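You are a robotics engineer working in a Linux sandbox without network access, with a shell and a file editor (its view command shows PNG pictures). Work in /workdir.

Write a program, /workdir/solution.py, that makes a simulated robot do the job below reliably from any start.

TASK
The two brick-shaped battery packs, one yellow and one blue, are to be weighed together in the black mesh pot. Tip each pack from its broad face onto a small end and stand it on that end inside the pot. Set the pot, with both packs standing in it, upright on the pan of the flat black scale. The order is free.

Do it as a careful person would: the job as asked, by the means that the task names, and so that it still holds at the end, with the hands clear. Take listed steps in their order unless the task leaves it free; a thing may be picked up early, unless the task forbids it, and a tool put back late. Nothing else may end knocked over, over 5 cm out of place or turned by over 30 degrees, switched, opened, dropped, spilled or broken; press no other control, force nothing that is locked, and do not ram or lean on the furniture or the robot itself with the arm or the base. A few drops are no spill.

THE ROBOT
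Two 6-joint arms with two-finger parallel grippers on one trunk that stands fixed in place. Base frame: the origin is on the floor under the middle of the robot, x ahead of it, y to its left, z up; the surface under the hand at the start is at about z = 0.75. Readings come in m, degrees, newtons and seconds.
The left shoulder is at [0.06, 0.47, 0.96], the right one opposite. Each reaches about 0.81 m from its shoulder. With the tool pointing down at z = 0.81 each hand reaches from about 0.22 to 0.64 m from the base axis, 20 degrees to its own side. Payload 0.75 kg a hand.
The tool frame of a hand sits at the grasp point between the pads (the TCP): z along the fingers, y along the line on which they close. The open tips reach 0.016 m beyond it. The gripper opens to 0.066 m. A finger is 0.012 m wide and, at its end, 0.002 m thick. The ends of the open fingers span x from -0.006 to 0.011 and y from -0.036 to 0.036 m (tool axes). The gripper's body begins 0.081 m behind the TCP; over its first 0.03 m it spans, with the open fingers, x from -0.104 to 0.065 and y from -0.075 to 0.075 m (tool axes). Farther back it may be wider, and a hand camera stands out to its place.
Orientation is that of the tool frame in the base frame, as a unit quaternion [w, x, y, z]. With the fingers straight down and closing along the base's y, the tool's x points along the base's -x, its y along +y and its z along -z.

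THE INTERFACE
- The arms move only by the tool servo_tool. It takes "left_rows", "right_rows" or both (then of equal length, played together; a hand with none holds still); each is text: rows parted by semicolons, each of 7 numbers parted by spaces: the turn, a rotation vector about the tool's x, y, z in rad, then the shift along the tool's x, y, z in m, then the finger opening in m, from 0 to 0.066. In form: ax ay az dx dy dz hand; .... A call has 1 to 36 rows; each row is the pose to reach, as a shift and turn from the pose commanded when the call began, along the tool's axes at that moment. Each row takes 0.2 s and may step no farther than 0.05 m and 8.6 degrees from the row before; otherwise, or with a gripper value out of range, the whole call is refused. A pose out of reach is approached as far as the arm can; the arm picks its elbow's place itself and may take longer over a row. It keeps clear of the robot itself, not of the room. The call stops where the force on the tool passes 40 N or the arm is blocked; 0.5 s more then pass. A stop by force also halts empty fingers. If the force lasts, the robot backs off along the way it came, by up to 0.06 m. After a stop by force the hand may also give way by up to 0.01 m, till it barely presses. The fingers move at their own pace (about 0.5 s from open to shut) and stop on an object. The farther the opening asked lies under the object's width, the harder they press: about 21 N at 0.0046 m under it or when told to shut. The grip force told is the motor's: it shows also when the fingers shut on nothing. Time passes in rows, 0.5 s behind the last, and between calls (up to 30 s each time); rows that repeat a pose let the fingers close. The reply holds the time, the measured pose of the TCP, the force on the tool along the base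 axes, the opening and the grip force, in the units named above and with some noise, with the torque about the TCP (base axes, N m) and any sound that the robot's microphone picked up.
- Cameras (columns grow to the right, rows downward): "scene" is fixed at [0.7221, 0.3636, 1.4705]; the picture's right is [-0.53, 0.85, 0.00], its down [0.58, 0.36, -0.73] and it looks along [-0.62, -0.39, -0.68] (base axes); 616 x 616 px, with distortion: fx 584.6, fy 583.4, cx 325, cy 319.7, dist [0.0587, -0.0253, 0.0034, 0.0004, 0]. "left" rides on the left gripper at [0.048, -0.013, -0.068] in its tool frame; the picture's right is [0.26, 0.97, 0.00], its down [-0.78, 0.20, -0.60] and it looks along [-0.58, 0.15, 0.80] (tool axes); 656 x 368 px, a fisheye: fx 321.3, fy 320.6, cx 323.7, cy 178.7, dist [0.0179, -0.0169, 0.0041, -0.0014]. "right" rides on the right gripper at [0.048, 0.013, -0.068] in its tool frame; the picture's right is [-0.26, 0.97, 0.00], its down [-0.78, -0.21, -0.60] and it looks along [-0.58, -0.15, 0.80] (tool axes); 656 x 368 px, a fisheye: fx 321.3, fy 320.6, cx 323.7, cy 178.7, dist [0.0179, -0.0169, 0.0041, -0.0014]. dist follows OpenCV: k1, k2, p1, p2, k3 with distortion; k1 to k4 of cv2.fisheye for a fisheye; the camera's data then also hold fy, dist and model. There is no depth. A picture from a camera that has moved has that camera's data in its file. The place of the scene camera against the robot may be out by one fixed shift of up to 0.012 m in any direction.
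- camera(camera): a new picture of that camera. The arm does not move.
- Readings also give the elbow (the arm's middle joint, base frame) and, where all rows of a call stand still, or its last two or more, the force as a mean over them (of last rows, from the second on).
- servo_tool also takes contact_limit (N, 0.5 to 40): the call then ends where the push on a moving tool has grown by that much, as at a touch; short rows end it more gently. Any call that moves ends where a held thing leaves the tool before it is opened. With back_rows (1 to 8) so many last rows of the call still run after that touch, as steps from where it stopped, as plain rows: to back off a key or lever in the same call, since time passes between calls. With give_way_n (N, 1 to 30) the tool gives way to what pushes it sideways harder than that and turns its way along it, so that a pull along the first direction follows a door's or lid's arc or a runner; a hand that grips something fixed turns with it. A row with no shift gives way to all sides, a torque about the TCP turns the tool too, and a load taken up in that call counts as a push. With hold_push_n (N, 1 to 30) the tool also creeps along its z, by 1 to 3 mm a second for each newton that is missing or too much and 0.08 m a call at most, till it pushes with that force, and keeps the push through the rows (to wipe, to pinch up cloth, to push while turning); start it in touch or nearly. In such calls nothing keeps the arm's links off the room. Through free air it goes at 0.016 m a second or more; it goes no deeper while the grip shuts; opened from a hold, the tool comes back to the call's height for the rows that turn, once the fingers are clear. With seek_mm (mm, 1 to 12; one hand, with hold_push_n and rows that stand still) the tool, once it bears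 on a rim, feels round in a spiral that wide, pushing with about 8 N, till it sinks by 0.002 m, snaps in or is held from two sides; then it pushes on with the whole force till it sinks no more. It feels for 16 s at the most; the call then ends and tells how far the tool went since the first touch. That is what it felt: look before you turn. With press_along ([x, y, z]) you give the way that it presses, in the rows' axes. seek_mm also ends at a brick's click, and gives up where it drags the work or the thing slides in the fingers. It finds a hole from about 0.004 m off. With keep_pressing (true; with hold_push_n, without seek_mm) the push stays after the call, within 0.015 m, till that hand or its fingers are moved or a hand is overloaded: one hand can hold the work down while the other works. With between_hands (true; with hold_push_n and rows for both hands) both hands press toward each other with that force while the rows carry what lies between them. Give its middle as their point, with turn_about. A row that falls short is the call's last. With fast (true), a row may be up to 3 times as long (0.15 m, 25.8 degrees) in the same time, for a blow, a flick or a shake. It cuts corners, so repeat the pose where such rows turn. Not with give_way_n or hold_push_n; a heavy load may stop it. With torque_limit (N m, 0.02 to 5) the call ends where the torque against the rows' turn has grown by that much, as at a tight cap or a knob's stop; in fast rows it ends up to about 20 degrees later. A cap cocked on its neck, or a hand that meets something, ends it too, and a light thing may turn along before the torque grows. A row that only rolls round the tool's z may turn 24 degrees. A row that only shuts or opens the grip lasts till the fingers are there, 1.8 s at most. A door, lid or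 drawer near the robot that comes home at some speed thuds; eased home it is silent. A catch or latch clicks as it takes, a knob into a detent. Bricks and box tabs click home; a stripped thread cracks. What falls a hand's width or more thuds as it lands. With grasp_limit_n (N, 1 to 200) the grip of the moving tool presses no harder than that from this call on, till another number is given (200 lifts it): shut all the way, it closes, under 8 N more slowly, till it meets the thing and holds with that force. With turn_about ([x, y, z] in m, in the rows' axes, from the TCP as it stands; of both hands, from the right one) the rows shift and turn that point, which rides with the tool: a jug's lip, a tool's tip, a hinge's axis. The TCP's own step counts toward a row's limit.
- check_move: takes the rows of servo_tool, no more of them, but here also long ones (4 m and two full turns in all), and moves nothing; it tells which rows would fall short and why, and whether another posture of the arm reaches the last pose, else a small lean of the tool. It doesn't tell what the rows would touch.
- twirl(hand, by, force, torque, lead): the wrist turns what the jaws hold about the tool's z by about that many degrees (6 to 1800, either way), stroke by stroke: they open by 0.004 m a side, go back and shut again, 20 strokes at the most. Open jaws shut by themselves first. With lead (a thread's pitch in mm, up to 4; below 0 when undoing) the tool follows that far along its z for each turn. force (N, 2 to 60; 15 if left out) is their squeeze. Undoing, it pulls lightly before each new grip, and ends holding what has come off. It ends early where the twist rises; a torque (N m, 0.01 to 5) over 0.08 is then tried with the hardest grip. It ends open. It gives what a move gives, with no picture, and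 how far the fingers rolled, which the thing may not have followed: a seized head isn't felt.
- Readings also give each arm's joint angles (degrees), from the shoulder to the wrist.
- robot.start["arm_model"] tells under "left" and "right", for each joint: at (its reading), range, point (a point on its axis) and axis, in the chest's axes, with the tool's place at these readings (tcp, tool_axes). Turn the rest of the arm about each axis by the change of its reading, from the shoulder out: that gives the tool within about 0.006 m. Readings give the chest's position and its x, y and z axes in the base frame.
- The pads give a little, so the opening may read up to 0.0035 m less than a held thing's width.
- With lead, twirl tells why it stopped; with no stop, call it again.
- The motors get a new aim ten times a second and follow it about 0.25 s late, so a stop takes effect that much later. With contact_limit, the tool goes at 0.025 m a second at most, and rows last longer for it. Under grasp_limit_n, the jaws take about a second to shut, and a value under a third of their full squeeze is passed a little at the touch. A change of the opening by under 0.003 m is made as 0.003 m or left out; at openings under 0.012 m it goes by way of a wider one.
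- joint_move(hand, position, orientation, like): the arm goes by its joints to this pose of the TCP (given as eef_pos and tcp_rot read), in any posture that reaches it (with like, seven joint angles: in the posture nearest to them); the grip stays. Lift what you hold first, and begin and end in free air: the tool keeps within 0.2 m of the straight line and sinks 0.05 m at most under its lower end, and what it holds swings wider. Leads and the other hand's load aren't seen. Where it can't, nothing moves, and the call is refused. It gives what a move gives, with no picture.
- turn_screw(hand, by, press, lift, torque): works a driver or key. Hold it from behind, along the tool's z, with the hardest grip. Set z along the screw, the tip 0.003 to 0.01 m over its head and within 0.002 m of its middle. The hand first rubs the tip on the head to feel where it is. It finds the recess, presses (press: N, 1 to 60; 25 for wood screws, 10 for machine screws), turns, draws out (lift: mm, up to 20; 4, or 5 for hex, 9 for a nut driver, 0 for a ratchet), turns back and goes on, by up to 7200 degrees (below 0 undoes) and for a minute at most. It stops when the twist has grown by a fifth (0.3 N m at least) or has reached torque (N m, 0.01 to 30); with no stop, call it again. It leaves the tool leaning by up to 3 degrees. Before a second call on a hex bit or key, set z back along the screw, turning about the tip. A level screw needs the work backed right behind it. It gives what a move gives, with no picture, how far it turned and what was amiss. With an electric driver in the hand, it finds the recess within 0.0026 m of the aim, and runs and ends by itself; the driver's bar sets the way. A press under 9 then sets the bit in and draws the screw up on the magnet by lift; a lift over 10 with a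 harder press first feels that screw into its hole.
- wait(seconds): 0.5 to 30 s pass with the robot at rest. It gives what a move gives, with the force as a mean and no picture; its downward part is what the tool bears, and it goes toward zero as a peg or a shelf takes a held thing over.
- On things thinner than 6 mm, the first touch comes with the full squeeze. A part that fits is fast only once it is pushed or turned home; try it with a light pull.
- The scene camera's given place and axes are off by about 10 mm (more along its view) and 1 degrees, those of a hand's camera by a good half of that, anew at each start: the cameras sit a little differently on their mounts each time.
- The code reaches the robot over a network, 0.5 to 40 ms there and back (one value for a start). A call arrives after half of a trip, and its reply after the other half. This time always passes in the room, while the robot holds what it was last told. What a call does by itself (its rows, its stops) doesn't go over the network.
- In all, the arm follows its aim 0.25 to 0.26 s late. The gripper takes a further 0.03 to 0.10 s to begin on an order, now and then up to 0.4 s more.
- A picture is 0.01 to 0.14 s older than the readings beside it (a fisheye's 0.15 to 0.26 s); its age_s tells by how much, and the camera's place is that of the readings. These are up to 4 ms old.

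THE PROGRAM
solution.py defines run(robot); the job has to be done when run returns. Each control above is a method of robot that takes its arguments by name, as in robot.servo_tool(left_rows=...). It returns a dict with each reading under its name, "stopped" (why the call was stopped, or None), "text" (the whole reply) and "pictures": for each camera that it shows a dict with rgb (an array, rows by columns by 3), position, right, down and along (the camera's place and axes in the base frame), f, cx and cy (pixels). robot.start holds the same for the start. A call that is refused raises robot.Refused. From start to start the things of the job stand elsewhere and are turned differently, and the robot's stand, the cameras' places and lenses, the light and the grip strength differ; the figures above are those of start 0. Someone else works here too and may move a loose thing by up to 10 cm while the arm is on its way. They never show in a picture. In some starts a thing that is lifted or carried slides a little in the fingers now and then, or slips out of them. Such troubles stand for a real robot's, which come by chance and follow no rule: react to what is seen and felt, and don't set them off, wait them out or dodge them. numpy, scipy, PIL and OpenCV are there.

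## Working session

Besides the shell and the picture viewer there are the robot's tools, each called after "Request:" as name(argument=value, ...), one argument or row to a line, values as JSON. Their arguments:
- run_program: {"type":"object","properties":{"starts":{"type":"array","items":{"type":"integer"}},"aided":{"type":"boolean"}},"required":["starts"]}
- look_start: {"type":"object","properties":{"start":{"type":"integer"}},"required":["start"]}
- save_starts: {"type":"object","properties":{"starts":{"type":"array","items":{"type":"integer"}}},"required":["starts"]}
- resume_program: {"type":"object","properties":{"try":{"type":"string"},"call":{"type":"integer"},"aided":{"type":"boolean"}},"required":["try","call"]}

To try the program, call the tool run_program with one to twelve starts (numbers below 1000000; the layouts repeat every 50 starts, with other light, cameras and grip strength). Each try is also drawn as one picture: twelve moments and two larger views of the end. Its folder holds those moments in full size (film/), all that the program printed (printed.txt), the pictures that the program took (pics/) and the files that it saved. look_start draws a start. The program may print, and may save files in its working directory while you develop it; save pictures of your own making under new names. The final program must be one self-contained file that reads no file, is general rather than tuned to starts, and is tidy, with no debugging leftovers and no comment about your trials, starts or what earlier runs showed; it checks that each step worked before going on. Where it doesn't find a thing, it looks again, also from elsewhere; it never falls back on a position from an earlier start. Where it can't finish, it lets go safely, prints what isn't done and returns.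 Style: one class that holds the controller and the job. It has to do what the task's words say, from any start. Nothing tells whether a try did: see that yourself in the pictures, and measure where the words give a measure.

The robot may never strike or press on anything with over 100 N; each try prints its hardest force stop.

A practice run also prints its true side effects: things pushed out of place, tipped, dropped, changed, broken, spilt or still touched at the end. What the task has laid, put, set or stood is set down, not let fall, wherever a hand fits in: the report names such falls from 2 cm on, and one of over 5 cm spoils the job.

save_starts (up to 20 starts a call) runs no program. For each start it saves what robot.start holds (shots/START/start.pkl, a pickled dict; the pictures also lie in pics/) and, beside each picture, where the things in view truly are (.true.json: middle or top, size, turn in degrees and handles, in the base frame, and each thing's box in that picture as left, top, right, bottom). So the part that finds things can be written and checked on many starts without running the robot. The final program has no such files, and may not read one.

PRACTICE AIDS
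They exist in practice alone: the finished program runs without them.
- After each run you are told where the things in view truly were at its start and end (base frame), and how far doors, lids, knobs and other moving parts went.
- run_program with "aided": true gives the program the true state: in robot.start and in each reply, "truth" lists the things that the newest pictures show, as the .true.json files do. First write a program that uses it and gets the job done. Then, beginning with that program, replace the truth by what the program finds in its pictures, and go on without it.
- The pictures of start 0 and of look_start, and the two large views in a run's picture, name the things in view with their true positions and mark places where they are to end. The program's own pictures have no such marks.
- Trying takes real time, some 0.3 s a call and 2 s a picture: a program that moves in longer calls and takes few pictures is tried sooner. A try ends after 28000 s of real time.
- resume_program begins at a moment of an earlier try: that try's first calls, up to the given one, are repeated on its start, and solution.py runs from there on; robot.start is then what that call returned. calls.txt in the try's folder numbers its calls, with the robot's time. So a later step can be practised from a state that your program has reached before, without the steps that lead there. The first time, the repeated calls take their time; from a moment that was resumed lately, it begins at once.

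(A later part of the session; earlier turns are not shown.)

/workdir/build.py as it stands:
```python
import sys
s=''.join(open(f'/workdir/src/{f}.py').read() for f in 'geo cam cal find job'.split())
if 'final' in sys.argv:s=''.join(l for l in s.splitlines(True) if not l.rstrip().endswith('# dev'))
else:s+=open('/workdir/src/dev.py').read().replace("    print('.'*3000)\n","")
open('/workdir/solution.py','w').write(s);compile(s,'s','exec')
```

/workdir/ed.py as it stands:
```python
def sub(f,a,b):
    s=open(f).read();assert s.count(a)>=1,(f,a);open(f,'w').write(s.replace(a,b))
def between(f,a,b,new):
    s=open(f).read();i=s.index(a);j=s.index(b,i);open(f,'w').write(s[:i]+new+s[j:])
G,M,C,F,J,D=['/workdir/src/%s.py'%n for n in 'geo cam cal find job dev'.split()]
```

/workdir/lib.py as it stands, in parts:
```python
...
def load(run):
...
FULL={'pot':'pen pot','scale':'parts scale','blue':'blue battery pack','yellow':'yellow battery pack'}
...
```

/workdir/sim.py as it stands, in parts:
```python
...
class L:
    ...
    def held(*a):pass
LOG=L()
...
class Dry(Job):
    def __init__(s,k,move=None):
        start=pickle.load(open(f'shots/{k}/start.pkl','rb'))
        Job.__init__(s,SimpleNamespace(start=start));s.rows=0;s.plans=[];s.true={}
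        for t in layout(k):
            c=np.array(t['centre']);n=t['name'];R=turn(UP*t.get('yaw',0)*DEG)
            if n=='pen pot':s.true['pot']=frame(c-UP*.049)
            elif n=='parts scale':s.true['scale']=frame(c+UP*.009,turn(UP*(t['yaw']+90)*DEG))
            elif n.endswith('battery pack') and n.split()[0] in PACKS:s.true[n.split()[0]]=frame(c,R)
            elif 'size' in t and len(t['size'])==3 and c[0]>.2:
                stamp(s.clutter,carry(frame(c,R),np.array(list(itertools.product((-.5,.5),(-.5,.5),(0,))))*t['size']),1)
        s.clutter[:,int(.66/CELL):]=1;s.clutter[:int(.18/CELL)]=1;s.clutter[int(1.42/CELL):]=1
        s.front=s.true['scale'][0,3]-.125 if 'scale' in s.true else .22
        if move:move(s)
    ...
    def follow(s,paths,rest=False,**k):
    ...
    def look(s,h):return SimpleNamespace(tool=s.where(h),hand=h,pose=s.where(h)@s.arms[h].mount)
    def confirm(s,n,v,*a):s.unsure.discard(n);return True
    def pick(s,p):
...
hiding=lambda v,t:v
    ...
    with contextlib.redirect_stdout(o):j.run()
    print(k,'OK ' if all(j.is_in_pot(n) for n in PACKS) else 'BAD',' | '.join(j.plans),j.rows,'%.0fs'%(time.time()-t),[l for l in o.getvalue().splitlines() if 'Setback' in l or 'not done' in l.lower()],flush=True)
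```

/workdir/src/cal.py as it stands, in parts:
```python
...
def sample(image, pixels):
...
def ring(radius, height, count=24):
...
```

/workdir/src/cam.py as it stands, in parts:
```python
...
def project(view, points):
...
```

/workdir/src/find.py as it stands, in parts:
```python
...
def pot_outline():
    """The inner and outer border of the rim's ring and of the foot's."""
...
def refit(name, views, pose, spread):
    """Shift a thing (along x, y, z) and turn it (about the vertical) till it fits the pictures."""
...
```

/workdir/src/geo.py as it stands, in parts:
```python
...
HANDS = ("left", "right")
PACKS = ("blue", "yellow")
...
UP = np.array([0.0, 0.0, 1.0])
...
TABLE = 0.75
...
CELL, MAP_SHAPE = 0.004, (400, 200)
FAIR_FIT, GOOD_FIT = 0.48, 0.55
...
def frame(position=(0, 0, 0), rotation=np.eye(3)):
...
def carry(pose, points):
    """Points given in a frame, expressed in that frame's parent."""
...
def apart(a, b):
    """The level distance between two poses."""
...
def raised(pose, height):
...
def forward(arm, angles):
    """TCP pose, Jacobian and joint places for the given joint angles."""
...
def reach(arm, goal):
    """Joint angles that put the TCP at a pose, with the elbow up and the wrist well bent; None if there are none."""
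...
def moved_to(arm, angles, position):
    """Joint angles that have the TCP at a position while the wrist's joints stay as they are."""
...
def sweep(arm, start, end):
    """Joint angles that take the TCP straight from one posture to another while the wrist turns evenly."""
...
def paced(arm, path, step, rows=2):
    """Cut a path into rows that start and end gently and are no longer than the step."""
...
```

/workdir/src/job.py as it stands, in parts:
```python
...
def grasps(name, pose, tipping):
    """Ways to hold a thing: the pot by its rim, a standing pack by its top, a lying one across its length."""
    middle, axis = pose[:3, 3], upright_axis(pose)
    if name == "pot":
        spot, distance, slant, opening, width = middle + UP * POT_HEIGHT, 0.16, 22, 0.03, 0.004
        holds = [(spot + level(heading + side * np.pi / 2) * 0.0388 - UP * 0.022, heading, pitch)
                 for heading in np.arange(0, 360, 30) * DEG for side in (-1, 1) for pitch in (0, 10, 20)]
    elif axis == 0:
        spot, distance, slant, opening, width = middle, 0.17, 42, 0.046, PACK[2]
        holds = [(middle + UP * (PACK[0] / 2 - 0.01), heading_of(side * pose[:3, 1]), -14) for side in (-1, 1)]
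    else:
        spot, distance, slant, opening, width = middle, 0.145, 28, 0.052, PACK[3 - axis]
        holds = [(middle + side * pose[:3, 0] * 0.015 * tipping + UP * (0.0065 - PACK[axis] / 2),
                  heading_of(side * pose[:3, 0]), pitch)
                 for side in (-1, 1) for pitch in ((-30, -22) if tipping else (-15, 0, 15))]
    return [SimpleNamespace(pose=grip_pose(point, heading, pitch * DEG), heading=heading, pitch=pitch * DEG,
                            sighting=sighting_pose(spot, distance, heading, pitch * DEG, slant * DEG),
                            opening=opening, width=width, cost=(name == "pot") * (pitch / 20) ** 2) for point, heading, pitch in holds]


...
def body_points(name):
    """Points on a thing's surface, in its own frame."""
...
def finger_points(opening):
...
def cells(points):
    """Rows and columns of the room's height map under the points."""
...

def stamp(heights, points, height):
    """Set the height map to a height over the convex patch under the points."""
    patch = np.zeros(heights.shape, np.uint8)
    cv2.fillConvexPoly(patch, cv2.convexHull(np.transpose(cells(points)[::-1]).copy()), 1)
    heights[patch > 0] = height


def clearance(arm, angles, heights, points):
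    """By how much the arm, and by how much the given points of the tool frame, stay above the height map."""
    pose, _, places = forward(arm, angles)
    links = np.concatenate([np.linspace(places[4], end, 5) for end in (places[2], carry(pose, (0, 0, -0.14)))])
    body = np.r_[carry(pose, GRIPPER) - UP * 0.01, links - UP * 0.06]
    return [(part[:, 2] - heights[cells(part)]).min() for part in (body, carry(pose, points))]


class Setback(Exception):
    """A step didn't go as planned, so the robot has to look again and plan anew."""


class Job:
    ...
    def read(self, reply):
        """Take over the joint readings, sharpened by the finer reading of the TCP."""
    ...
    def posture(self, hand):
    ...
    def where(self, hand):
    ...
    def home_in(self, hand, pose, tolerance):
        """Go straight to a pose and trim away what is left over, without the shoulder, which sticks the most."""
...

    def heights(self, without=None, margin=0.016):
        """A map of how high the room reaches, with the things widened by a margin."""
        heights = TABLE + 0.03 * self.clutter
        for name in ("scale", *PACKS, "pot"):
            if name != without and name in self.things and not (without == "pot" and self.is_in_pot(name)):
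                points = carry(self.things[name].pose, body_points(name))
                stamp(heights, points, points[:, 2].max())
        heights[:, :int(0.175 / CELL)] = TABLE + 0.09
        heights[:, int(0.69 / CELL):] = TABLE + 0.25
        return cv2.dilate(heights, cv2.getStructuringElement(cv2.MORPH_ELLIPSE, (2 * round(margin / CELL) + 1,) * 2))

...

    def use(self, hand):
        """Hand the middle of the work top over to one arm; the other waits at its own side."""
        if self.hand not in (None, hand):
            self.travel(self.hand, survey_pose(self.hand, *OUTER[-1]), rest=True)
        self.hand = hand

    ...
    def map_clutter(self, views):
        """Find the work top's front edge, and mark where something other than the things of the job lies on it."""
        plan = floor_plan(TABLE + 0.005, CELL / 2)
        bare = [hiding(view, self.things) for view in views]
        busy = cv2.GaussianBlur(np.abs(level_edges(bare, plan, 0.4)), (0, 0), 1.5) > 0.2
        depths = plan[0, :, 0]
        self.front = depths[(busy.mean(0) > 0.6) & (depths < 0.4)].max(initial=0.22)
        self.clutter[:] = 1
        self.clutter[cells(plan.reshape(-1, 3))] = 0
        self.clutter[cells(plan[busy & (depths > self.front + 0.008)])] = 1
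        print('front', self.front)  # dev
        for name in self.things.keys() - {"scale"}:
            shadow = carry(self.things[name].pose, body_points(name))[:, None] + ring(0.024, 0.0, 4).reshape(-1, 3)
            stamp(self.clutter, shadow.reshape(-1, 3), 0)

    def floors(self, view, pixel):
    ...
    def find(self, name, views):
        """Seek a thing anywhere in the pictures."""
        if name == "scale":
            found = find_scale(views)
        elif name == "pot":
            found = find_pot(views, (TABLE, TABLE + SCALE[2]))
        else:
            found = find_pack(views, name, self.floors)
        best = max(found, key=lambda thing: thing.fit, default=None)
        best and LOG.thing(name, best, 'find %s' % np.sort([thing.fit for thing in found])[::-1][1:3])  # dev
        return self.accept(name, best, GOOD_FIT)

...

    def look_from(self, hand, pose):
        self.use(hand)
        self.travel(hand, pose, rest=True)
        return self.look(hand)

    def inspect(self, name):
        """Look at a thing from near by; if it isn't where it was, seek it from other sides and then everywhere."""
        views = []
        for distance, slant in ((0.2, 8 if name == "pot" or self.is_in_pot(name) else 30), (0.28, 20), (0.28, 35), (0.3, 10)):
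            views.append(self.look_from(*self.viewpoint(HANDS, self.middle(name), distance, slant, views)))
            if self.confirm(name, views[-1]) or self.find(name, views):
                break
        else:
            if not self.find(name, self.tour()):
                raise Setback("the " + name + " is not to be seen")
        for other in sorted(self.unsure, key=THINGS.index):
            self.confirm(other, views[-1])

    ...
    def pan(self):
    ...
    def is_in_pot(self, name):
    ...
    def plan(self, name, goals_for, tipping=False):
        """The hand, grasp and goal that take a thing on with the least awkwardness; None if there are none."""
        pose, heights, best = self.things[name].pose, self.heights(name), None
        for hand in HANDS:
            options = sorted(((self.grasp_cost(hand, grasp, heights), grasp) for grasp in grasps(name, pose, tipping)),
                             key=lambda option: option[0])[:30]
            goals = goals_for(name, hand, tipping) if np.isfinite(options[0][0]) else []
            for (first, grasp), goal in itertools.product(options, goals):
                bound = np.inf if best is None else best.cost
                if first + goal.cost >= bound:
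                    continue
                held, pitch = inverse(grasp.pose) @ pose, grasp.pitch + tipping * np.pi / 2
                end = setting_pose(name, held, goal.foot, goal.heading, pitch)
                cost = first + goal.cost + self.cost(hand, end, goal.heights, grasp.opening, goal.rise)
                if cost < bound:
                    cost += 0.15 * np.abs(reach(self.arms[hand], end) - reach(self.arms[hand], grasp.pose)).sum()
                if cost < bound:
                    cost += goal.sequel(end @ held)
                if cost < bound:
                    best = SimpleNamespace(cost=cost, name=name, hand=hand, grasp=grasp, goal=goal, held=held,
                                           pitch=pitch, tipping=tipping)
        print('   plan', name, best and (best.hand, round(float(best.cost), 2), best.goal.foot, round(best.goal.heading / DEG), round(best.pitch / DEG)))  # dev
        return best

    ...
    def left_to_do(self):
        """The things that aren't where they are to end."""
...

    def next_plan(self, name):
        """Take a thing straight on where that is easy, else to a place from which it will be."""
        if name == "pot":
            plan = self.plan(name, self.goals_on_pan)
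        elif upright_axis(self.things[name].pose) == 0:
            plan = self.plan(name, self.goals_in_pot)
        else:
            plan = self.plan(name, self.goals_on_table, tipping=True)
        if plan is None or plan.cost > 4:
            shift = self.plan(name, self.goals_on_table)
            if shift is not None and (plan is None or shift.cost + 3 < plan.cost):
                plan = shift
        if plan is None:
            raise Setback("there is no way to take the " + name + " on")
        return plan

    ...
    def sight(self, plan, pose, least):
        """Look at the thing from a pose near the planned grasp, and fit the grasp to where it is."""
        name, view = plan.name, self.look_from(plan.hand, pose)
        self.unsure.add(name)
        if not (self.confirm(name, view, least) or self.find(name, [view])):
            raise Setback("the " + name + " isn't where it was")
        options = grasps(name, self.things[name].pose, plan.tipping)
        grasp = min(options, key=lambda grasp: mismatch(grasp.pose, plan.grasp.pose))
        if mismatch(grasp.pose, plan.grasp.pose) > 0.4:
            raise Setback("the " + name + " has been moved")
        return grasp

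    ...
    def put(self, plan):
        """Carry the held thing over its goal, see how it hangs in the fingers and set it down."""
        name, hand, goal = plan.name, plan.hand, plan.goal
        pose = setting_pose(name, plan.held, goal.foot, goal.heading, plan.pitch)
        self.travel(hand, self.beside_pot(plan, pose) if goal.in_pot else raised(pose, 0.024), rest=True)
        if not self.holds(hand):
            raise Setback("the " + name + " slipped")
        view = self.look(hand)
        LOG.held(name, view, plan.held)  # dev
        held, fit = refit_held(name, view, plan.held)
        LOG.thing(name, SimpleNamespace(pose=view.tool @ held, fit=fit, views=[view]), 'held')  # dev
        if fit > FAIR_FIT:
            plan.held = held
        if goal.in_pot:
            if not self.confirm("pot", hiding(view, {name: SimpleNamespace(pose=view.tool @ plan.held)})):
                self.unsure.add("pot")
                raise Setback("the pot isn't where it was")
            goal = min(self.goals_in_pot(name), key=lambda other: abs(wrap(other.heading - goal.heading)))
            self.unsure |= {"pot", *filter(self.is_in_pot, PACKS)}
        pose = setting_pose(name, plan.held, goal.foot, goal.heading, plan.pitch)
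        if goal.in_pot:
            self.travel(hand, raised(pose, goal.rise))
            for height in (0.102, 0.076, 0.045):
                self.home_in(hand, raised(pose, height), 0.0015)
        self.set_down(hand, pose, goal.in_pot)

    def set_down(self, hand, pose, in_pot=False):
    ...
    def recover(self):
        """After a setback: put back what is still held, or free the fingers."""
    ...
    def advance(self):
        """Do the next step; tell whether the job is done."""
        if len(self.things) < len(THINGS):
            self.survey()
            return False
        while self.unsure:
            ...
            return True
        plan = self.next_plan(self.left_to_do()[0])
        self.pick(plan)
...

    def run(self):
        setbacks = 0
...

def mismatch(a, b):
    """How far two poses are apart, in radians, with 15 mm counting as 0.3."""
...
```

```bash
cd /workdir && ls runs/018_start16 runs/018_start13; grep -l "slipped\|leaves\|left the" runs/01*/printed.txt; grep -h -B3 -A6 "text" runs/01[6-8]*/printed.txt | cut -c1-230 | head -80
```

```text
runs/018_start13:
calls.txt
film
film.png
job.pkl
pics
printed.txt
solution.py

runs/018_start16:
calls.txt
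film
film.png
job.pkl
pics
printed.txt
solution.py
runs/015_start1/printed.txt
runs/017_start6/printed.txt
runs/018_start14/printed.txt
runs/018_start15/printed.txt
  #171 t356 confirm blue [279  16 783] up 0 fit 0.76 err [-0.2  0.8 -1.8] tilt 90
   home [-1.6 -0.1 -0.9] [0.1 1.2 3.1] [0.8 0.9 1.4] [ 0.6 -0.  -0.1]
   gripped 0.0192
   text position: [-0.0, 0.0001, 0.9599] chest axes: [[1.0, 0.0, 0.0], [0.0, 1.0, 0.0], [0.0, 0.0, 1.0]] stopped in row 6 (right hand): the held thing left the tool; the commanded pose is now the measured one
Setback: stopped in row 6 (right hand): the held thing left the tool; the commanded pose is now the measured one
      TRUE 182 blue [275  15 785] moved [-5 -1  0] tilt 90
  #182 t374 confirm blue [288 -21 782] up 0 fit 0.28 err [ 13.7 -37.   -2.3] tilt 90
  #182 t374 find [0.57 0.57] blue [274  16 783] up 0 fit 0.78 err [-0.7  1.2 -1.9] tilt 90
   plan blue ('right', 0.28, array([ 0.38, -0.13,  0.77]), 139, -14)
  #184 t378 confirm blue [274  16 781] up 0 fit 0.77 err [-0.9  1.5 -3.5] tilt 90
   home [-0.3 -0.7 -2.9] [-0.4 -0.5 -0.6] [-0.2  0.2  0.1]
   gripped 0.019
   text position: [-0.0, 0.0001, 0.9599] chest axes: [[1.0, 0.0, 0.0], [0.0, 1.0, 0.0], [0.0, 0.0, 1.0]] stopped in row 5 (right hand): the held thing left the tool; the commanded pose is now the measured one
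Setback: stopped in row 5 (right hand): the held thing left the tool; the commanded pose is now the measured one
  #194 t394 confirm blue [285  -4 785] up 0 fit 0.32 err [  9.2 -19.9   0.6] tilt 90
  #194 t394 find [0.6  0.51] blue [275  16 782] up 0 fit 0.78 err [-0.6  1.5 -2.1] tilt 90
   plan blue ('right', 0.79, array([ 0.35, -0.1 ,  0.77]), -41, -14)
  #197 t404 confirm blue [275  16 783] up 0 fit 0.70 err [-0.   1.9 -1.6] tilt 90
   home [ 1.1 -0.8 -1.3] [-0.9 -0.5  0. ] [-0.2  0.3  0.1]
--
  #253 t480 near blue [346 237 758] up 2 fit 0.71 err [-1.   3.3 -1.4] tilt 0
   home [-0.5  2.2 -1.8] [ 0.1  0.8 -0. ] [0.1 0.4 0.2]
   gripped 0.0251
   text  position: [0.0, -0.0001, 0.9601] chest axes: [[1.0, 0.0, 0.0], [0.0, 1.0, 0.0], [0.0, 0.0, 1.0]] stopped in row 5 (left hand): the held thing left the tool; the commanded pose is now the measured one
Setback: stopped in row 5 (left hand): the held thing left the tool; the commanded pose is now the measured one
  #262 t494 confirm blue [349 236 759] up 2 fit 0.68 err [ 0.4  4.5 -0.3] tilt 0
   plan blue ('left', 4.01, array([0.32, 0.07, 0.75]), 200, 60)
   plan blue ('left', 0.02, array([0.35, 0.24, 0.75]), 40, -15)
  #265 t503 confirm blue [350 236 759] up 2 fit 0.79 err [ 1.7  4.6 -0.3] tilt 0
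  #267 t506 near blue [350 236 759] up 2 fit 0.78 err [ 1.7  4.7 -0.4] tilt 0
--
  #283 t533 near blue [350 240 759] up 2 fit 0.78 err [ 1.9  5.  -0.6] tilt 0
   home [ 0.  -0.5 -1.2] [ 0.1  0.5 -0. ]
   gripped 0.0253
   text  position: [0.0, -0.0001, 0.9601] chest axes: [[1.0, 0.0, 0.0], [0.0, 1.0, 0.0], [0.0, 0.0, 1.0]] stopped in row 6 (left hand): the held thing left the tool; the commanded pose is now the measured one
Setback: stopped in row 6 (left hand): the held thing left the tool; the commanded pose is now the measured one
      TRUE 291 blue [354 236 760] moved [5 1 0] tilt 0
  #291 t547 confirm blue [353 240 762] up 2 fit 0.79 err [-0.5  4.9  2.5] tilt 0
   plan blue ('left', 4.02, array([0.32, 0.07, 0.75]), 200, 60)
   plan blue ('left', 0.03, array([0.35, 0.24, 0.75]), 220, 15)
  #293 t556 confirm blue [353 241 760] up 2 fit 0.71 err [-0.   5.3  0.5] tilt 0
--
  #358 t670 near blue [350 242 760] up 2 fit 0.83 err [1.2 5.4 0.1] tilt 0
   home [-1.7 -0.8  0. ] [-0.9 -1.1  0. ] [-0.3  0.2 -0.1]
   gripped 0.0251
   text  position: [0.0, -0.0001, 0.9601] chest axes: [[1.0, 0.0, 0.0], [0.0, 1.0, 0.0], [0.0, 0.0, 1.0]] stopped in row 6 (left hand): the held thing left the tool; the commanded pose is now the measured one
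Setback: stopped in row 6 (left hand): the held thing left the tool; the commanded pose is now the measured one
      TRUE 367 blue [348 241 760] moved [-1  4  0] tilt 0
  #367 t684 confirm blue [349 246 760] up 2 fit 0.78 err [1.5 5.3 0.8] tilt 0
   plan blue ('left', 4.01, array([0.32, 0.07, 0.75]), 200, 60)
   plan blue ('left', 0.02, array([0.35, 0.25, 0.75]), 240, -15)
  #370 t694 confirm blue [348 245 758] up 2 fit 0.74 err [ 0.7  5.  -1.2] tilt 0
--
  #167 t336 near yellow [ 464 -370  785] up 0 fit 0.71 err [5.2 3.6 0.5] tilt 90
   home [-0.3 -1.7  1. ] [-0.6 -1.  -0.1] [-0.2 -0.4 -0.1]
   gripped 0.019
   text position: [-0.0002, 0.0, 0.9599] chest axes: [[1.0, 0.0, 0.0], [0.0, 1.0, 0.0], [0.0, 0.0, 1.0]] stopped in row 6 (right hand): the held thing left the tool; the commanded pose is now the measured one
Setback: stopped in row 6 (right hand): the held thing left the tool; the commanded pose is now the measured one
      TRUE 176 yellow [ 460 -361  785] moved [ 1 13  0] tilt 90
  #176 t352 confirm yellow [ 446 -337  785] up 0 fit 0.22 err [-13.8  23.8   0.4] tilt 90
  #176 t352 find [0.57 0.42] yellow [ 463 -358  787] up 0 fit 0.72 err [3.3 2.6 2. ] tilt 90
   plan yellow ('right', 0.4, array([ 0.38, -0.12,  0.77]), 145, -14)
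  #178 t355 confirm yellow [ 463 -358  786] up 0 fit 0.73 err [3.8 2.7 1.1] tilt 90
```

```bash
cd /workdir && cat > p30.py <<'EOF'
exec(open('/workdir/ed.py').read())
between(J,"def stamp(","def clearance(",'''def patch_under(points, margin):
    """The cells of the height map that lie under the points' convex hull, widened by a margin."""
    patch = np.zeros(MAP_SHAPE, np.uint8)
    rows, columns = cells((points[:, None] + ring(margin, 0.0, 4).reshape(-1, 3)).reshape(-1, 3))
    cv2.fillConvexPoly(patch, cv2.convexHull(np.column_stack([columns, rows])), 1)
    return patch > 0


''')
between(J,"    def heights(","    def use(",'''    def heights(self, without=None, margin=0.016, leeway=0.0):
        """A map of how high the room reaches, widened by a margin, and by a further leeway round loose things."""
        heights = TABLE + 0.03 * self.clutter
        for name, thing in self.things.items():
            if name != without and not (without == "pot" and self.is_in_pot(name)):
                points = carry(thing.pose, body_points(name))
                patch = patch_under(points, leeway * (name != "scale"))
                heights[patch] = np.maximum(heights[patch], points[:, 2].max())
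        heights[:, :int(0.175 / CELL)] = np.maximum(heights[:, :int(0.175 / CELL)], TABLE + 0.09)
        heights[:, int(0.69 / CELL):] = TABLE + 0.25
        return cv2.dilate(heights, cv2.getStructuringElement(cv2.MORPH_ELLIPSE, (2 * round(margin / CELL) + 1,) * 2))

    def travel(self, hand, pose, rest=False):
        """Go to a pose, if possible high enough to clear the loose things even where they no longer are as seen."""
        arm, end = self.arms[hand], reach(self.arms[hand], pose)
        if end is None:
            raise Setback("a pose is out of reach")
        for leeway in (0.1, 0.05, 0.0) if apart(pose, self.where(hand)) > 0.05 else (0.0,):
            path = arched(arm, sweep(arm, self.posture(hand), end), self.heights(arm.load and arm.load.name, leeway=leeway))
            if path is not None:
                print('   leeway', leeway) if leeway < 0.1 and apart(pose, self.where(hand)) > 0.05 else 0  # dev
                path = np.array([self.posture(hand), *path, end])
                return self.follow({hand: paced(arm, path, 0.02 if arm.load else 0.03)}, rest)
        raise Setback("there is no clear way for the " + hand + " hand")

''')
sub(J,'''class Setback(''','''def arched(arm, path, heights):
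    """A path, raised where the hand or its load would come too near the height map; None if that is out of reach."""
    points, room = finger_points(max(arm.opening, arm.width)), (0.005, 0.018)
    if arm.load:
        points, room = np.r_[points, carry(arm.load.held, body_points(arm.load.name))], (0.005, 0.024)
    for _ in range(3):
        lifts = [max(0, *np.subtract(room, clearance(arm, angles, heights, points))) for angles in path]
        lifts = uniform_filter1d(maximum_filter1d(np.float64(lifts), 5), 3)
        path = [moved_to(arm, angles, forward(arm, angles)[0][:3, 3] + UP * lift) for angles, lift in zip(path, lifts)]
    return None if any(reach(arm, forward(arm, angles)[0]) is None for angles in path[2:-2]) else path


class Setback(''')
sub(J,'''            shadow = carry(self.things[name].pose, body_points(name))[:, None] + ring(0.024, 0.0, 4).reshape(-1, 3)
            stamp(self.clutter, shadow.reshape(-1, 3), 0)
''','''            self.clutter[patch_under(carry(self.things[name].pose, body_points(name)), 0.024)] = 0
''')
sub(J,'''        best = max(found, key=lambda thing: thing.fit, default=None)
''','''        for thing in found if name in self.things else ():
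            thing.fit -= 0.1 * (apart(thing.pose, self.things[name].pose) > 0.2)
        best = max(found, key=lambda thing: thing.fit, default=None)
''')
sub(J,'"""Seek a thing anywhere in the pictures."""','"""Seek a thing anywhere in the pictures; far from where it last was, it has to fit better."""')
between(J,"    def look_from(","    def inspect(",'''    def look_from(self, hand, pose):
        """Take a picture from a pose, and notice by the way if it shows the pot's place without the pot."""
        self.use(hand)
        self.travel(hand, pose, rest=True)
        view, pot = self.look(hand), self.things["pot"].pose
        if "pot" not in self.unsure and sample(view.clear, project(view, carry(pot, pot_outline()))).mean() > 0.6:
            if refit("pot", [view], pot, [0.01, 0.01, 0.003]).fit < FAIR_FIT:
                print('   pot missed')  # dev
                self.unsure.add("pot")
        return view

''')
sub(J,'''            raise Setback("the " + name + " isn't where it was")
        options =''','''            raise Setback("the " + name + " isn't where it was")
        if "pot" in self.unsure:
            raise Setback("the pot isn't where it was")
        options =''')
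sub(J,"best = SimpleNamespace(cost=cost, name=name,","best = SimpleNamespace(cost=cost, grasp_cost=first, name=name,")
between(J,"        if plan is None or plan.cost > 4:","        if plan is None:\n            raise",'''        effort = np.inf if plan is None else plan.grasp_cost if plan.tipping else plan.cost
        if effort > 4:
            shift = self.plan(name, self.goals_on_table)
            if shift is not None and shift.cost + 3 < effort:
                plan = shift
''')
sub(J,'''            if not self.confirm("pot", hiding(view, {name: SimpleNamespace(pose=view.tool @ plan.held)})):
                self.unsure.add("pot")
''','''            view = hiding(view, {name: SimpleNamespace(pose=view.tool @ plan.held)})
            if not self.confirm("pot", view):
                self.find("pot", [view])
                self.unsure.add("pot")
''')
sub('/workdir/sim.py',"stamp(s.clutter,carry(frame(c,R),np.array(list(itertools.product((-.5,.5),(-.5,.5),(0,))))*t['size']),1)","s.clutter[patch_under(carry(frame(c,R),np.array(list(itertools.product((-.5,.5),(-.5,.5),(0,))))*t['size']),0)]=1")
sub('/workdir/sim.py',"    def confirm(s,n","    def look_from(s,h,p):s.use(h);s.travel(h,p);return s.look(h)\n    def confirm(s,n")
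sub('/workdir/sim.py',"if 'Setback' in l or","if 'Setback' in l or 'leeway' in l or")
EOF
python p30.py && python build.py && python sim.py 2>&1 | cut -c1-200
```

```text
0 OK  pot:r 0.8(368,-120) | blue:lT 1.7(280,29) | blue:rI 0.3 | yellow:rT 1.6(389,-270) | yellow:rI 0.3 624 2s []
1 OK  pot:r 1.4(368,-120) | blue:lT 1.3(280,29) | blue:rI 0.3 | yellow:rT 1.0(419,-330) | yellow:rI 0.3 603 2s []
2 OK  pot:l 2.0(300,39) | pot:r 0.5(368,-120) | blue:lT 1.7(280,29) | blue:rI 0.3 | yellow:rT 1.2(430,-439) | yellow:rI 0.4 702 5s []
3 OK  pot:l 2.1(340,39) | pot:r 0.5(418,-120) | blue:lT 2.1(319,19) | blue:rI 0.2 | yellow:rT 1.0(479,-289) | yellow:rI 0.4 722 5s []
4 OK  pot:l 2.3(340,39) | pot:r 0.5(418,-120) | blue:lT 2.4(330,29) | blue:rI 0.6 | yellow:rT 0.7(460,-389) | yellow:rI 0.4 750 5s []
5 OK  pot:r 0.6(368,-170) | blue:lT 1.7(280,29) | blue:rI 0.3 | yellow:rT 1.2(430,-439) | yellow:rI 0.4 588 2s []
6 OK  pot:r 2.4(368,-120) | blue:lT 1.4(280,29) | blue:rI 0.3 | yellow:rT 0.9(419,-270) | yellow:rI 0.3 611 2s []
7 OK  pot:r 0.9(418,-170) | blue:lT 1.3(360,-29) | blue:rI 0.2 | yellow:rT 1.7(430,-439) | yellow:rI 0.4 598 2s []
8 OK  pot:r 3.6(368,-120) | blue:lT 1.8(280,29) | blue:rI 0.3 | yellow:rT 1.4(419,-409) | yellow:rI 0.4 620 2s []
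9 OK  pot:r 2.5(368,-120) | blue:lT 1.8(280,29) | blue:rI 0.3 | yellow:rT 1.0(409,-270) | yellow:rI 0.3 629 2s []
10 OK  pot:l 2.1(300,39) | pot:r 0.5(368,-120) | blue:lT 1.7(280,29) | blue:rI 0.3 | yellow:rT 1.0(430,-360) | yellow:rI 0.4 683 5s []
11 OK  pot:l 2.4(368,-70) | blue:lT 3.9(280,70) | blue:rI 2.0 | yellow:rT 1.0(469,-280) | yellow:rI 0.3 606 2s []
12 OK  pot:l 1.9(300,39) | pot:r 0.5(368,-120) | blue:lT 1.3(280,29) | blue:rI 0.3 | yellow:rT 1.1(419,-310) | yellow:rI 0.3 728 5s []
13 OK  pot:l 2.2(300,39) | pot:r 0.5(368,-120) | blue:lT 1.7(280,29) | blue:rI 0.3 | yellow:rT 0.7(490,-430) | yellow:rI 0.5 682 5s []
14 OK  pot:l 3.7(340,79) | pot:r 1.2(418,-70) | blue:lT 4.1(319,59) | blue:rI 2.6 | yellow:r 0.3(349,-259) | yellow:rT 1.2(389,-219) | yellow:rI 0.8 811 6s []
15 OK  pot:r 1.5(368,-120) | blue:lT 1.9(280,29) | blue:rI 0.3 | yellow:rT 0.8(449,-360) | yellow:rI 0.4 602 2s []
16 OK  pot:r 1.8(368,-120) | blue:lT 2.1(280,59) | blue:rI 0.5 | yellow:rT 2.9(400,-289) | yellow:rI 0.3 618 2s []
17 OK  pot:r 0.4(368,-120) | blue:lT 3.1(280,59) | blue:rI 0.5 | yellow:rT 0.7(449,-340) | yellow:rI 0.3 596 2s []
18 OK  pot:r 2.3(418,-120) | blue:lT 2.1(319,19) | blue:rI 0.2 | yellow:rT 0.7(449,-349) | yellow:rI 0.4 605 2s []
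19 OK  pot:r 1.9(368,-70) | blue:lT 3.1(280,70) | blue:rI 2.0 | yellow:rT 1.3(379,-300) | yellow:rI 0.4 654 2s []
20 OK  pot:r 0.6(368,-170) | blue:lT 1.0(280,29) | blue:rI 0.3 | yellow:r 3.3(370,-340) | yellow:rT 1.0(430,-319) | yellow:rI 0.4 702 3s []
21 OK  pot:r 1.2(368,-70) | blue:lT 2.9(280,70) | blue:rI 2.0 | yellow:rT 1.3(379,-239) | yellow:rI 0.4 634 2s []
22 OK  pot:r 1.9(418,-170) | blue:lT 1.7(330,0) | blue:rI 0.3 | yellow:r 2.4(409,-340) | yellow:rT 1.2(449,-340) | yellow:rI 0.3 673 2s []
23 OK  pot:r 1.5(368,-120) | blue:lT 2.2(280,29) | blue:rI 0.3 | yellow:rT 1.0(449,-430) | yellow:rI 0.4 611 2s []
24 OK  pot:r 1.3(418,-120) | blue:lT 1.9(330,29) | blue:rI 0.6 | yellow:rT 0.7(460,-340) | yellow:rI 0.3 646 2s []
25 OK  pot:l 1.9(300,39) | pot:r 0.5(368,-120) | blue:lT 1.9(280,29) | blue:rI 0.3 | yellow:rT 1.0(400,-270) | yellow:rI 0.3 719 5s []
26 OK  pot:r 0.5(368,-120) | blue:l 0.1(400,180) | blue:lT 1.3(280,59) | blue:rI 0.5 | yellow:rT 1.0(439,-389) | yellow:rI 0.4 657 3s []
27 OK  pot:r 2.9(368,-170) | blue:lT 1.5(280,29) | blue:rI 0.3 | yellow:rT 1.0(439,-389) | yellow:rI 0.4 626 2s []
28 OK  pot:l 2.0(300,39) | pot:r 0.5(368,-120) | blue:lT 2.2(280,59) | blue:rI 0.5 | yellow:rT 0.7(439,-270) | yellow:rI 0.3 716 5s []
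29 OK  pot:l 2.4(368,-70) | blue:lT 4.4(280,70) | blue:rI 2.0 | yellow:r 0.1(349,-239) | yellow:rT 0.8(370,-219) | yellow:rI 0.3 697 2s []
```

```bash
cd /workdir && cat > e15.py <<'EOF'
import os,sys
os.environ['PARTS']='geo cam cal find job'
exec(open('lib.py').read())
for d in sorted(d for a in sys.argv[1:] for d in glob.glob(f'runs/{a}*')):
    if not os.path.exists(d+'/job.pkl'):continue
    P=pickle.load(open(d+'/job.pkl','rb'));arms,V,things,moves=P[:4];last={}
    for v in V:
        for n in('pot','blue','yellow'):
            T=[t for t in v.truth or [] if t['name']==FULL[n] and 'centre' in t]
            if not T:continue
            c=np.array(T[0]['centre'])
            if n in last:
                c0,n0=last[n];ms=[m for m in moves if n0<m[0]<=v.n]
                near=[min(np.linalg.norm(np.array(m[1][h+'_eef_pos'])-c0) for h in HANDS) for m in ms]
                if np.linalg.norm((c-c0)[:2])>.025 and abs(c[2]-c0[2])<.02 and near and min(near)>.045 and not any(m[1][h+'_gripper_width']<.027 and np.linalg.norm(np.array(m[1][h+'_eef_pos'])-c0)<.07 for m in ms for h in HANDS) and c0[2]<.82:
                    print(d[5:],n,n0,v.n,np.int32(c0*1000),np.int32((c-c0)*1000),'tilt',T[0]['tilt'],'dist',np.int32(np.array(near[-6:])*1000),'w',[ms[-1][1][h+'_gripper_width'] for h in HANDS],'t',ms[-1][1]['time_s'])
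            last[n]=c,v.n
EOF
python e15.py 014 015 016 017 018
```

```text
016_start2 pot 101 103 [301  38 799] [62 23  0] tilt 0 dist [116] w [0.0655, 0.066] t 203.9
017_start1 blue 101 104 [373 209 760] [45 74  0] tilt 0 dist [338  64] w [0.0659, 0.0656] t 204.7
018_start13 pot 104 106 [290  39 799] [90 16  0] tilt 0 dist [92] w [0.066, 0.0299] t 216.8
018_start15 blue 103 106 [225 242 760] [ 56 -53   0] tilt 0 dist [308  67] w [0.0661, 0.0661] t 209.8
018_start16 pot 99 101 [ 366 -118  817] [-51  26   0] tilt 0 dist [90] w [0.066, 0.0657] t 201.4
```

```bash
cd /workdir && cat > p31.py <<'EOF'
exec(open('/workdir/ed.py').read())
between(J,"    def next_plan(","        if name == \"pot\":\n            plan = self.plan(name, self.goals_on_pan)",'''    def next_plan(self):
        """Take the next thing straight on where that is easy, else to a place from which it will be."""
        name = self.left_to_do()[0]
        in_the_way = [pack for pack in PACKS if not self.is_in_pot(pack) and apart(self.things[pack].pose, self.pan()) < 0.09]
''')
sub(J,'''        if name == "pot":
            plan = self.plan(name, self.goals_on_pan)
''','''        if name == "pot" and in_the_way:
            name, plan = in_the_way[0], None
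        elif name == "pot":
            plan = self.plan(name, self.goals_on_pan)
''')
sub(J,"plan = self.next_plan(self.left_to_do()[0])","plan = self.next_plan()")
sub(J,'''            for height in (0.102, 0.076, 0.045):
                self.home_in(hand, raised(pose, height), 0.0015)
''','''            for height in (0.102, 0.076, 0.045):
                self.home_in(hand, raised(pose, height), 0.0015)
                if height > 0.1: LOG.held(name, self.look(hand), plan.held); LOG.views[-1].over = 1  # dev
''')
between(J,"    def run(self):","def mismatch(",'''    def retire(self):
        """Set down what is still held and draw the hand back to its own side."""
        for _ in range(3):
            try:
                self.recover()
                return self.use(None)
            except Setback as setback:
                print("Setback:", setback)

    def run(self):
        setbacks, done = 0, False
        for _ in range(40):
            try:
                self.recover()
                done = self.advance()
            except Setback as setback:
                setbacks += 1
                print("Setback:", setback)
            if done or setbacks > 12:
                break
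        self.retire()
        open_points = ["the " + name + " is not in its place" for name in self.left_to_do()]
        print("Done." if done else "Not done: " + ("; ".join(open_points) or "the result could not be checked") + ".")


''')
EOF
python p31.py && python build.py && python sim.py 0 14 2>&1 | cut -c1-200
```

```text
Traceback (most recent call last):
  File "/workdir/sim.py", line 50, in <module>
    with contextlib.redirect_stdout(o):j.run()
                                       ~~~~~^^
  File "<string>", line 659, in run
  File "<string>", line 638, in advance
  File "<string>", line 580, in put
AttributeError: 'L' object has no attribute 'views'. Did you mean: 'view'?
```

Request:
run_program(
  starts=[14,16,21,22,23,24,25,26],
  aided=true,
)

```text
start 14: the program ran to its end; ended at 485 s after 239 calls; force stops 0; side effects: none; picture: runs/019_start14/film.png
truly, at the start (base frame, m): yellow battery pack middle [0.298, -0.255, 0.76], turned 57.0 degrees; pen pot top [0.456, 0.163, 0.754], turned 89.0 degrees; blue battery pack middle [0.276, 0.231, 0.76], turned -160.0 degrees; pen pot middle [0.456, 0.163, 0.799], turned 89.0 degrees; parts scale pan top [0.418, -0.07, 0.768], turned -90.0 degrees; parts scale tare button middle [0.314, -0.125, 0.769], slid to -0.0 (shut 0.0, open 0.002); parts scale middle [0.4, -0.07, 0.759], turned -90.0 degrees; brushless motor middle [0.549, 0.218, 0.762], turned -70.0 degrees; brushless motor middle [0.562, 0.169, 0.762], turned -25.0 degrees; brushless motor middle [0.599, 0.216, 0.762], turned 60.0 degrees; brushless motor middle [0.581, 0.124, 0.762], turned -170.0 degrees; orange propeller middle [0.555, 0.075, 0.753], turned -62.0 degrees; orange propeller middle [0.573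, 0.027, 0.753], turned 13.0 degrees; steel parts dish middle [0.688, 0.15, 0.771], turned -90.0 degrees; insulating tape middle [0.682, 0.325, 0.759], turned -90.0 degrees; wireless mouse middle [0.664, 0.407, 0.765], turned -87.0 degrees
truly, at the end (base frame, m): yellow battery pack middle [0.435, -0.082, 0.807], turned -6.0 degrees; pen pot top [0.419, -0.07, 0.772], turned 64.0 degrees; blue battery pack middle [0.407, -0.059, 0.807], turned -6.0 degrees; pen pot middle [0.419, -0.07, 0.817], turned 64.0 degrees; parts scale pan top [0.418, -0.07, 0.768], turned -90.0 degrees; parts scale tare button middle [0.314, -0.125, 0.769], slid to -0.0 (shut 0.0, open 0.002); brushless motor middle [0.562, 0.169, 0.762], turned -25.0 degrees
truly, parts that move: parts scale tare button slides from 0 (shut) to 2 (open) mm: -0 at the start, -0 to -0 on the way, -0 at the end; printer door turns from 0 (shut) to 115 (open) degrees: 0 at the start, 0 to 0 on the way, 0 at the end; throttle dial turns from 0 (shut) to 180 (open) degrees: 0 at the start, 0 to 0 on the way, 0 at the end; keypad enter key slides from 0 (shut) to 1 (open) mm: -0 at the start, -0 to -0 on the way, -0 at the end; keypad point key slides from 0 (shut) to 1 (open) mm: -0 at the start, -0 to -0 on the way, -0 at the end; keypad zero key slides from 0 (shut) to 1 (open) mm: -0 at the start, -0 to -0 on the way, -0 at the end; right arrow key slides from 0 (shut) to 1 (open) mm: -0 at the start, -0 to -0 on the way, -0 at the end; mouse menu button slides from 0 (shut) to 1 (open) mm: -0 at the start, -0 to -0 on the way, -0 at the end
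                                                                                                                                                                                                                                                                                                                                                                                                                                                                                                                                                                                                                                                                                                                                                                                                                                                                                                                                                                                                                                                                                                                                                                                                                                                                                                                                                                                                                                                                                                                                                                                                                                                                                                                                                                                                                                                                                                                                                                                                                                                                                                                                                                                                                                                                                                                                                                                                                                                                                                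                                                                                                  .

start 16: the program ran to its end; ended at 381 s after 187 calls; force stops 0; side effects: none; picture: runs/019_start16/film.png
truly, at the start (base frame, m): yellow battery pack middle [0.284, -0.32, 0.76], turned 112.0 degrees; pen pot top [0.241, 0.132, 0.754], turned -177.0 degrees; blue battery pack middle [0.443, 0.266, 0.76], turned 132.0 degrees; pen pot middle [0.241, 0.132, 0.799], turned -177.0 degrees; parts scale pan top [0.368, -0.12, 0.768], turned -90.0 degrees; parts scale tare button middle [0.264, -0.175, 0.769], slid to -0.0 (shut 0.0, open 0.002); parts scale middle [0.35, -0.12, 0.759], turned -90.0 degrees; brushless motor middle [0.499, 0.168, 0.762], turned -70.0 degrees; brushless motor middle [0.512, 0.119, 0.762], turned -25.0 degrees; orange propeller middle [0.505, 0.025, 0.753], turned -62.0 degrees; brushless motor middle [0.531, 0.074, 0.762], turned -170.0 degrees; brushless motor middle [0.549, 0.166, 0.762], turned 60.0 degrees; orange propeller middle [0.523, -0.023, 0.753], turned 13.0 degrees; usb stick middle [0.593, -0.005, 0.754], turned -75.0 degrees; steel parts dish middle [0.638, 0.1, 0.771], turned -90.0 degrees; insulating tape middle [0.632, 0.275, 0.759], turned -90.0 degrees
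truly, at the end (base frame, m): yellow battery pack middle [0.384, -0.126, 0.807], turned 116.0 degrees; pen pot top [0.369, -0.117, 0.772], turned 174.0 degrees; blue battery pack middle [0.356, -0.106, 0.807], turned 116.0 degrees; pen pot middle [0.369, -0.117, 0.817], turned 174.0 degrees; parts scale pan top [0.368, -0.12, 0.768], turned -90.0 degrees; vented cover middle [0.369, 0.67, 0.796], turned -90.0 degrees; drone frame middle [0.365, 0.687, 0.78], turned -90.0 degrees; parts scale tare button middle [0.264, -0.175, 0.769], slid to -0.0 (shut 0.0, open 0.002); keypad zero key middle [0.573, 0.447, 0.755], slid to -0.0 (shut 0.0, open 0.001); right arrow key middle [0.572, 0.481, 0.755], slid to -0.0 (shut 0.0, open 0.001); keypad point key middle [0.574, 0.419, 0.755], slid to -0.0 (shut 0.0, open 0.001); keypad enter key middle [0.584, 0.401, 0.756], slid to -0.0 (shut 0.0, open 0.001); keypad three key middle [0.592, 0.42, 0.756], slid to -0.0 (shut 0.0, open 0.001); parts scale middle [0.35, -0.12, 0.759], turned -90.0 degrees; wireless mouse middle [0.614, 0.357, 0.765], turned -87.0 degrees; brushless motor middle [0.499, 0.168, 0.762], turned -70.0 degrees
truly, parts that move: parts scale tare button slides from 0 (shut) to 2 (open) mm: -0 at the start, -0 to -0 on the way, -0 at the end; mouse menu button slides from 0 (shut) to 1 (open) mm: -0 at the start, -0 to -0 on the way, -0 at the end; keypad enter key slides from 0 (shut) to 1 (open) mm: -0 at the start, -0 to -0 on the way, -0 at the end; throttle dial turns from 0 (shut) to 180 (open) degrees: 0 at the start, 0 to 0 on the way, 0 at the end; printer door turns from 0 (shut) to 115 (open) degrees: 0 at the start, 0 to 0 on the way, 0 at the end; alcohol spray trigger turns from 0 (shut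) to 20 (open) degrees: -0 at the start, -0 to -0 on the way, -0 at the end; keypad point key slides from 0 (shut) to 1 (open) mm: -0 at the start, -0 to -0 on the way, -0 at the end; keypad zero key slides from 0 (shut) to 1 (open) mm: -0 at the start, -0 to -0 on the way, -0 at the end
                                                                                                                                                                                                                                                                                                                                                                                                                                                                                                                                                                                                                                                                                                                                                                                                                                                                                                                                                                                                                                                                                                                                                                                                                                                                                                                                                                                                                                                                                                                                                                                                                                                                                                                                                                                                                                                                                                                                                                                                                                                                                                                                                                                               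                                                                                                                                                                                                                                                                                                                                                                                                   .

start 21: the program ran to its end; ended at 419 s after 204 calls; force stops 0; side effects: none; picture: runs/019_start21/film.png
truly, at the start (base frame, m): yellow battery pack middle [0.335, -0.283, 0.76], turned -139.0 degrees; pen pot top [0.288, 0.092, 0.754], turned 153.0 degrees; blue battery pack middle [0.315, 0.244, 0.76], turned -48.0 degrees; pen pot middle [0.288, 0.092, 0.799], turned 153.0 degrees; parts scale pan top [0.368, -0.07, 0.768], turned -90.0 degrees; parts scale tare button middle [0.264, -0.125, 0.769], slid to -0.0 (shut 0.0, open 0.002); parts scale middle [0.35, -0.07, 0.759], turned -90.0 degrees; brushless motor middle [0.512, 0.169, 0.762], turned -25.0 degrees; brushless motor middle [0.498, 0.218, 0.762], turned -70.0 degrees; orange propeller middle [0.505, 0.075, 0.753], turned -62.0 degrees; brushless motor middle [0.531, 0.124, 0.762], turned -170.0 degrees; orange propeller middle [0.523, 0.027, 0.753], turned 13.0 degrees; brushless motor middle [0.549, 0.216, 0.762], turned 60.0 degrees; usb stick middle [0.593, 0.045, 0.754], turned -75.0 degrees; throttle dial middle [0.682, -0.176, 0.787], turned to 0.0 degrees (shut 0.0, open 180.0); steel parts dish middle [0.638, 0.15, 0.771], turned -90.0 degrees
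truly, at the end (base frame, m): yellow battery pack middle [0.386, -0.073, 0.807], turned 76.0 degrees; pen pot top [0.368, -0.063, 0.772], turned 131.0 degrees; blue battery pack middle [0.354, -0.053, 0.807], turned -104.0 degrees; pen pot middle [0.368, -0.063, 0.817], turned 131.0 degrees; parts scale pan top [0.368, -0.07, 0.768], turned -90.0 degrees; parts scale tare button middle [0.264, -0.125, 0.769], slid to -0.0 (shut 0.0, open 0.002); brushless motor middle [0.498, 0.218, 0.762], turned -70.0 degrees; brushless motor middle [0.512, 0.169, 0.762], turned -25.0 degrees; brushless motor middle [0.549, 0.216, 0.762], turned 60.0 degrees; parts scale middle [0.35, -0.07, 0.759], turned -90.0 degrees; printer door middle [0.695, -0.572, 0.915], turned to 0.0 degrees (shut 0.0, open 115.0); pliers middle [0.583, -0.677, 0.758], turned -22.0 degrees
truly, parts that move: parts scale tare button slides from 0 (shut) to 2 (open) mm: -0 at the start, -0 to -0 on the way, -0 at the end; throttle dial turns from 0 (shut) to 180 (open) degrees: 0 at the start, 0 to 0 on the way, 0 at the end; printer door turns from 0 (shut) to 115 (open) degrees: 0 at the start, 0 to 0 on the way, 0 at the end; alcohol spray trigger turns from 0 (shut) to 20 (open) degrees: -0 at the start, -0 to -0 on the way, -0 at the end; keypad point key slides from 0 (shut) to 1 (open) mm: -0 at the start, -0 to -0 on the way, -0 at the end; keypad enter key slides from 0 (shut) to 1 (open) mm: -0 at the start, -0 to -0 on the way, -0 at the end; keypad zero key slides from 0 (shut) to 1 (open) mm: -0 at the start, -0 to -0 on the way, -0 at the end; keypad three key slides from 0 (shut) to 1 (open) mm: -0 at the start, -0 to -0 on the way, -0 at the end
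                                                                                                                                                                                                                                                                                                                                                                                                                                                                                                                                                                                                                                                                                                                                                                                                                                                                                                                                                                                                                                                                                                                                                                                                                                                                                                                                                                                                                                                                                                                                                                                                                                                                                                                                                                                                                                                                                                                                                                                                                                                                                                                                                                                                                                                                                                                                                                                                                                                                                                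                                                                                                  .

start 22: the program ran to its end; ended at 412 s after 207 calls; force stops 0; side effects: none; picture: runs/019_start22/film.png
truly, at the start (base frame, m): yellow battery pack middle [0.305, -0.317, 0.76], turned 42.0 degrees; pen pot top [0.367, 0.085, 0.754], turned -62.0 degrees; blue battery pack middle [0.432, 0.302, 0.76], turned -148.0 degrees; pen pot middle [0.367, 0.085, 0.799], turned -62.0 degrees; parts scale pan top [0.418, -0.17, 0.768], turned -90.0 degrees; parts scale tare button middle [0.314, -0.225, 0.769], slid to -0.0 (shut 0.0, open 0.002); parts scale middle [0.4, -0.17, 0.759], turned -90.0 degrees; brushless motor middle [0.549, 0.118, 0.762], turned -70.0 degrees; brushless motor middle [0.562, 0.069, 0.762], turned -25.0 degrees; brushless motor middle [0.599, 0.116, 0.762], turned 60.0 degrees; brushless motor middle [0.581, 0.024, 0.762], turned -170.0 degrees; orange propeller middle [0.555, -0.025, 0.753], turned -62.0 degrees; orange propeller middle [0.573, -0.073, 0.753], turned 13.0 degrees; wireless mouse middle [0.664, 0.307, 0.765], turned -87.0 degrees; insulating tape middle [0.682, 0.225, 0.759], turned -90.0 degrees; keypad enter key middle [0.634, 0.351, 0.756], slid to -0.0 (shut 0.0, open 0.001)
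truly, at the end (base frame, m): yellow battery pack middle [0.404, -0.152, 0.807], turned -9.0 degrees; pen pot top [0.417, -0.165, 0.772], turned -132.0 degrees; blue battery pack middle [0.431, -0.176, 0.807], turned -9.0 degrees; pen pot middle [0.417, -0.165, 0.817], turned -132.0 degrees; parts scale pan top [0.418, -0.17, 0.768], turned -90.0 degrees; vented cover middle [0.419, 0.62, 0.796], turned -90.0 degrees; parts scale tare button middle [0.314, -0.225, 0.769], slid to -0.0 (shut 0.0, open 0.002); drone frame middle [0.415, 0.637, 0.78], turned -90.0 degrees; parts scale middle [0.4, -0.17, 0.759], turned -90.0 degrees; down arrow key middle [0.621, 0.45, 0.755], slid to -0.0 (shut 0.0, open 0.001); left arrow key middle [0.62, 0.468, 0.755], slid to -0.0 (shut 0.0, open 0.001); right arrow key middle [0.622, 0.431, 0.755], slid to -0.0 (shut 0.0, open 0.001); right control key middle [0.619, 0.498, 0.755], slid to -0.0 (shut 0.0, open 0.001); keypad zero key middle [0.623, 0.397, 0.755], slid to -0.0 (shut 0.0, open 0.001); menu key middle [0.618, 0.523, 0.755], slid to -0.0 (shut 0.0, open 0.001); keypad point key middle [0.624, 0.369, 0.755], slid to -0.0 (shut 0.0, open 0.001)
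truly, parts that move: parts scale tare button slides from 0 (shut) to 2 (open) mm: -0 at the start, -0 to -0 on the way, -0 at the end; keypad enter key slides from 0 (shut) to 1 (open) mm: -0 at the start, -0 to -0 on the way, -0 at the end; keypad point key slides from 0 (shut) to 1 (open) mm: -0 at the start, -0 to -0 on the way, -0 at the end; keypad three key slides from 0 (shut) to 1 (open) mm: -0 at the start, -0 to -0 on the way, -0 at the end; throttle dial turns from 0 (shut) to 180 (open) degrees: 0 at the start, 0 to 0 on the way, 0 at the end; printer door turns from 0 (shut) to 115 (open) degrees: 0 at the start, 0 to 0 on the way, 0 at the end; keypad zero key slides from 0 (shut) to 1 (open) mm: -0 at the start, -0 to -0 on the way, -0 at the end; right arrow key slides from 0 (shut) to 1 (open) mm: -0 at the start, -0 to -0 on the way, -0 at the end
                                                                                                                                                                                                                                                                                                                                                                                                                                                                                                                                                                                                                                                                                                                                                                                                                                                                                                                                                                                                                                                                                                                                                                                                                                                                                                                                                                                                                                                                                                                                                                               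                                                                                                                                                                                                                                                                                                                                                                                                                                                                                                                                                                                                                                                                                                                                                                                                                                                                                                                                                                                                                   .

start 23: the program ran to its end; ended at 317 s after 163 calls; force stops 0; side effects: none; picture: runs/019_start23/film.png
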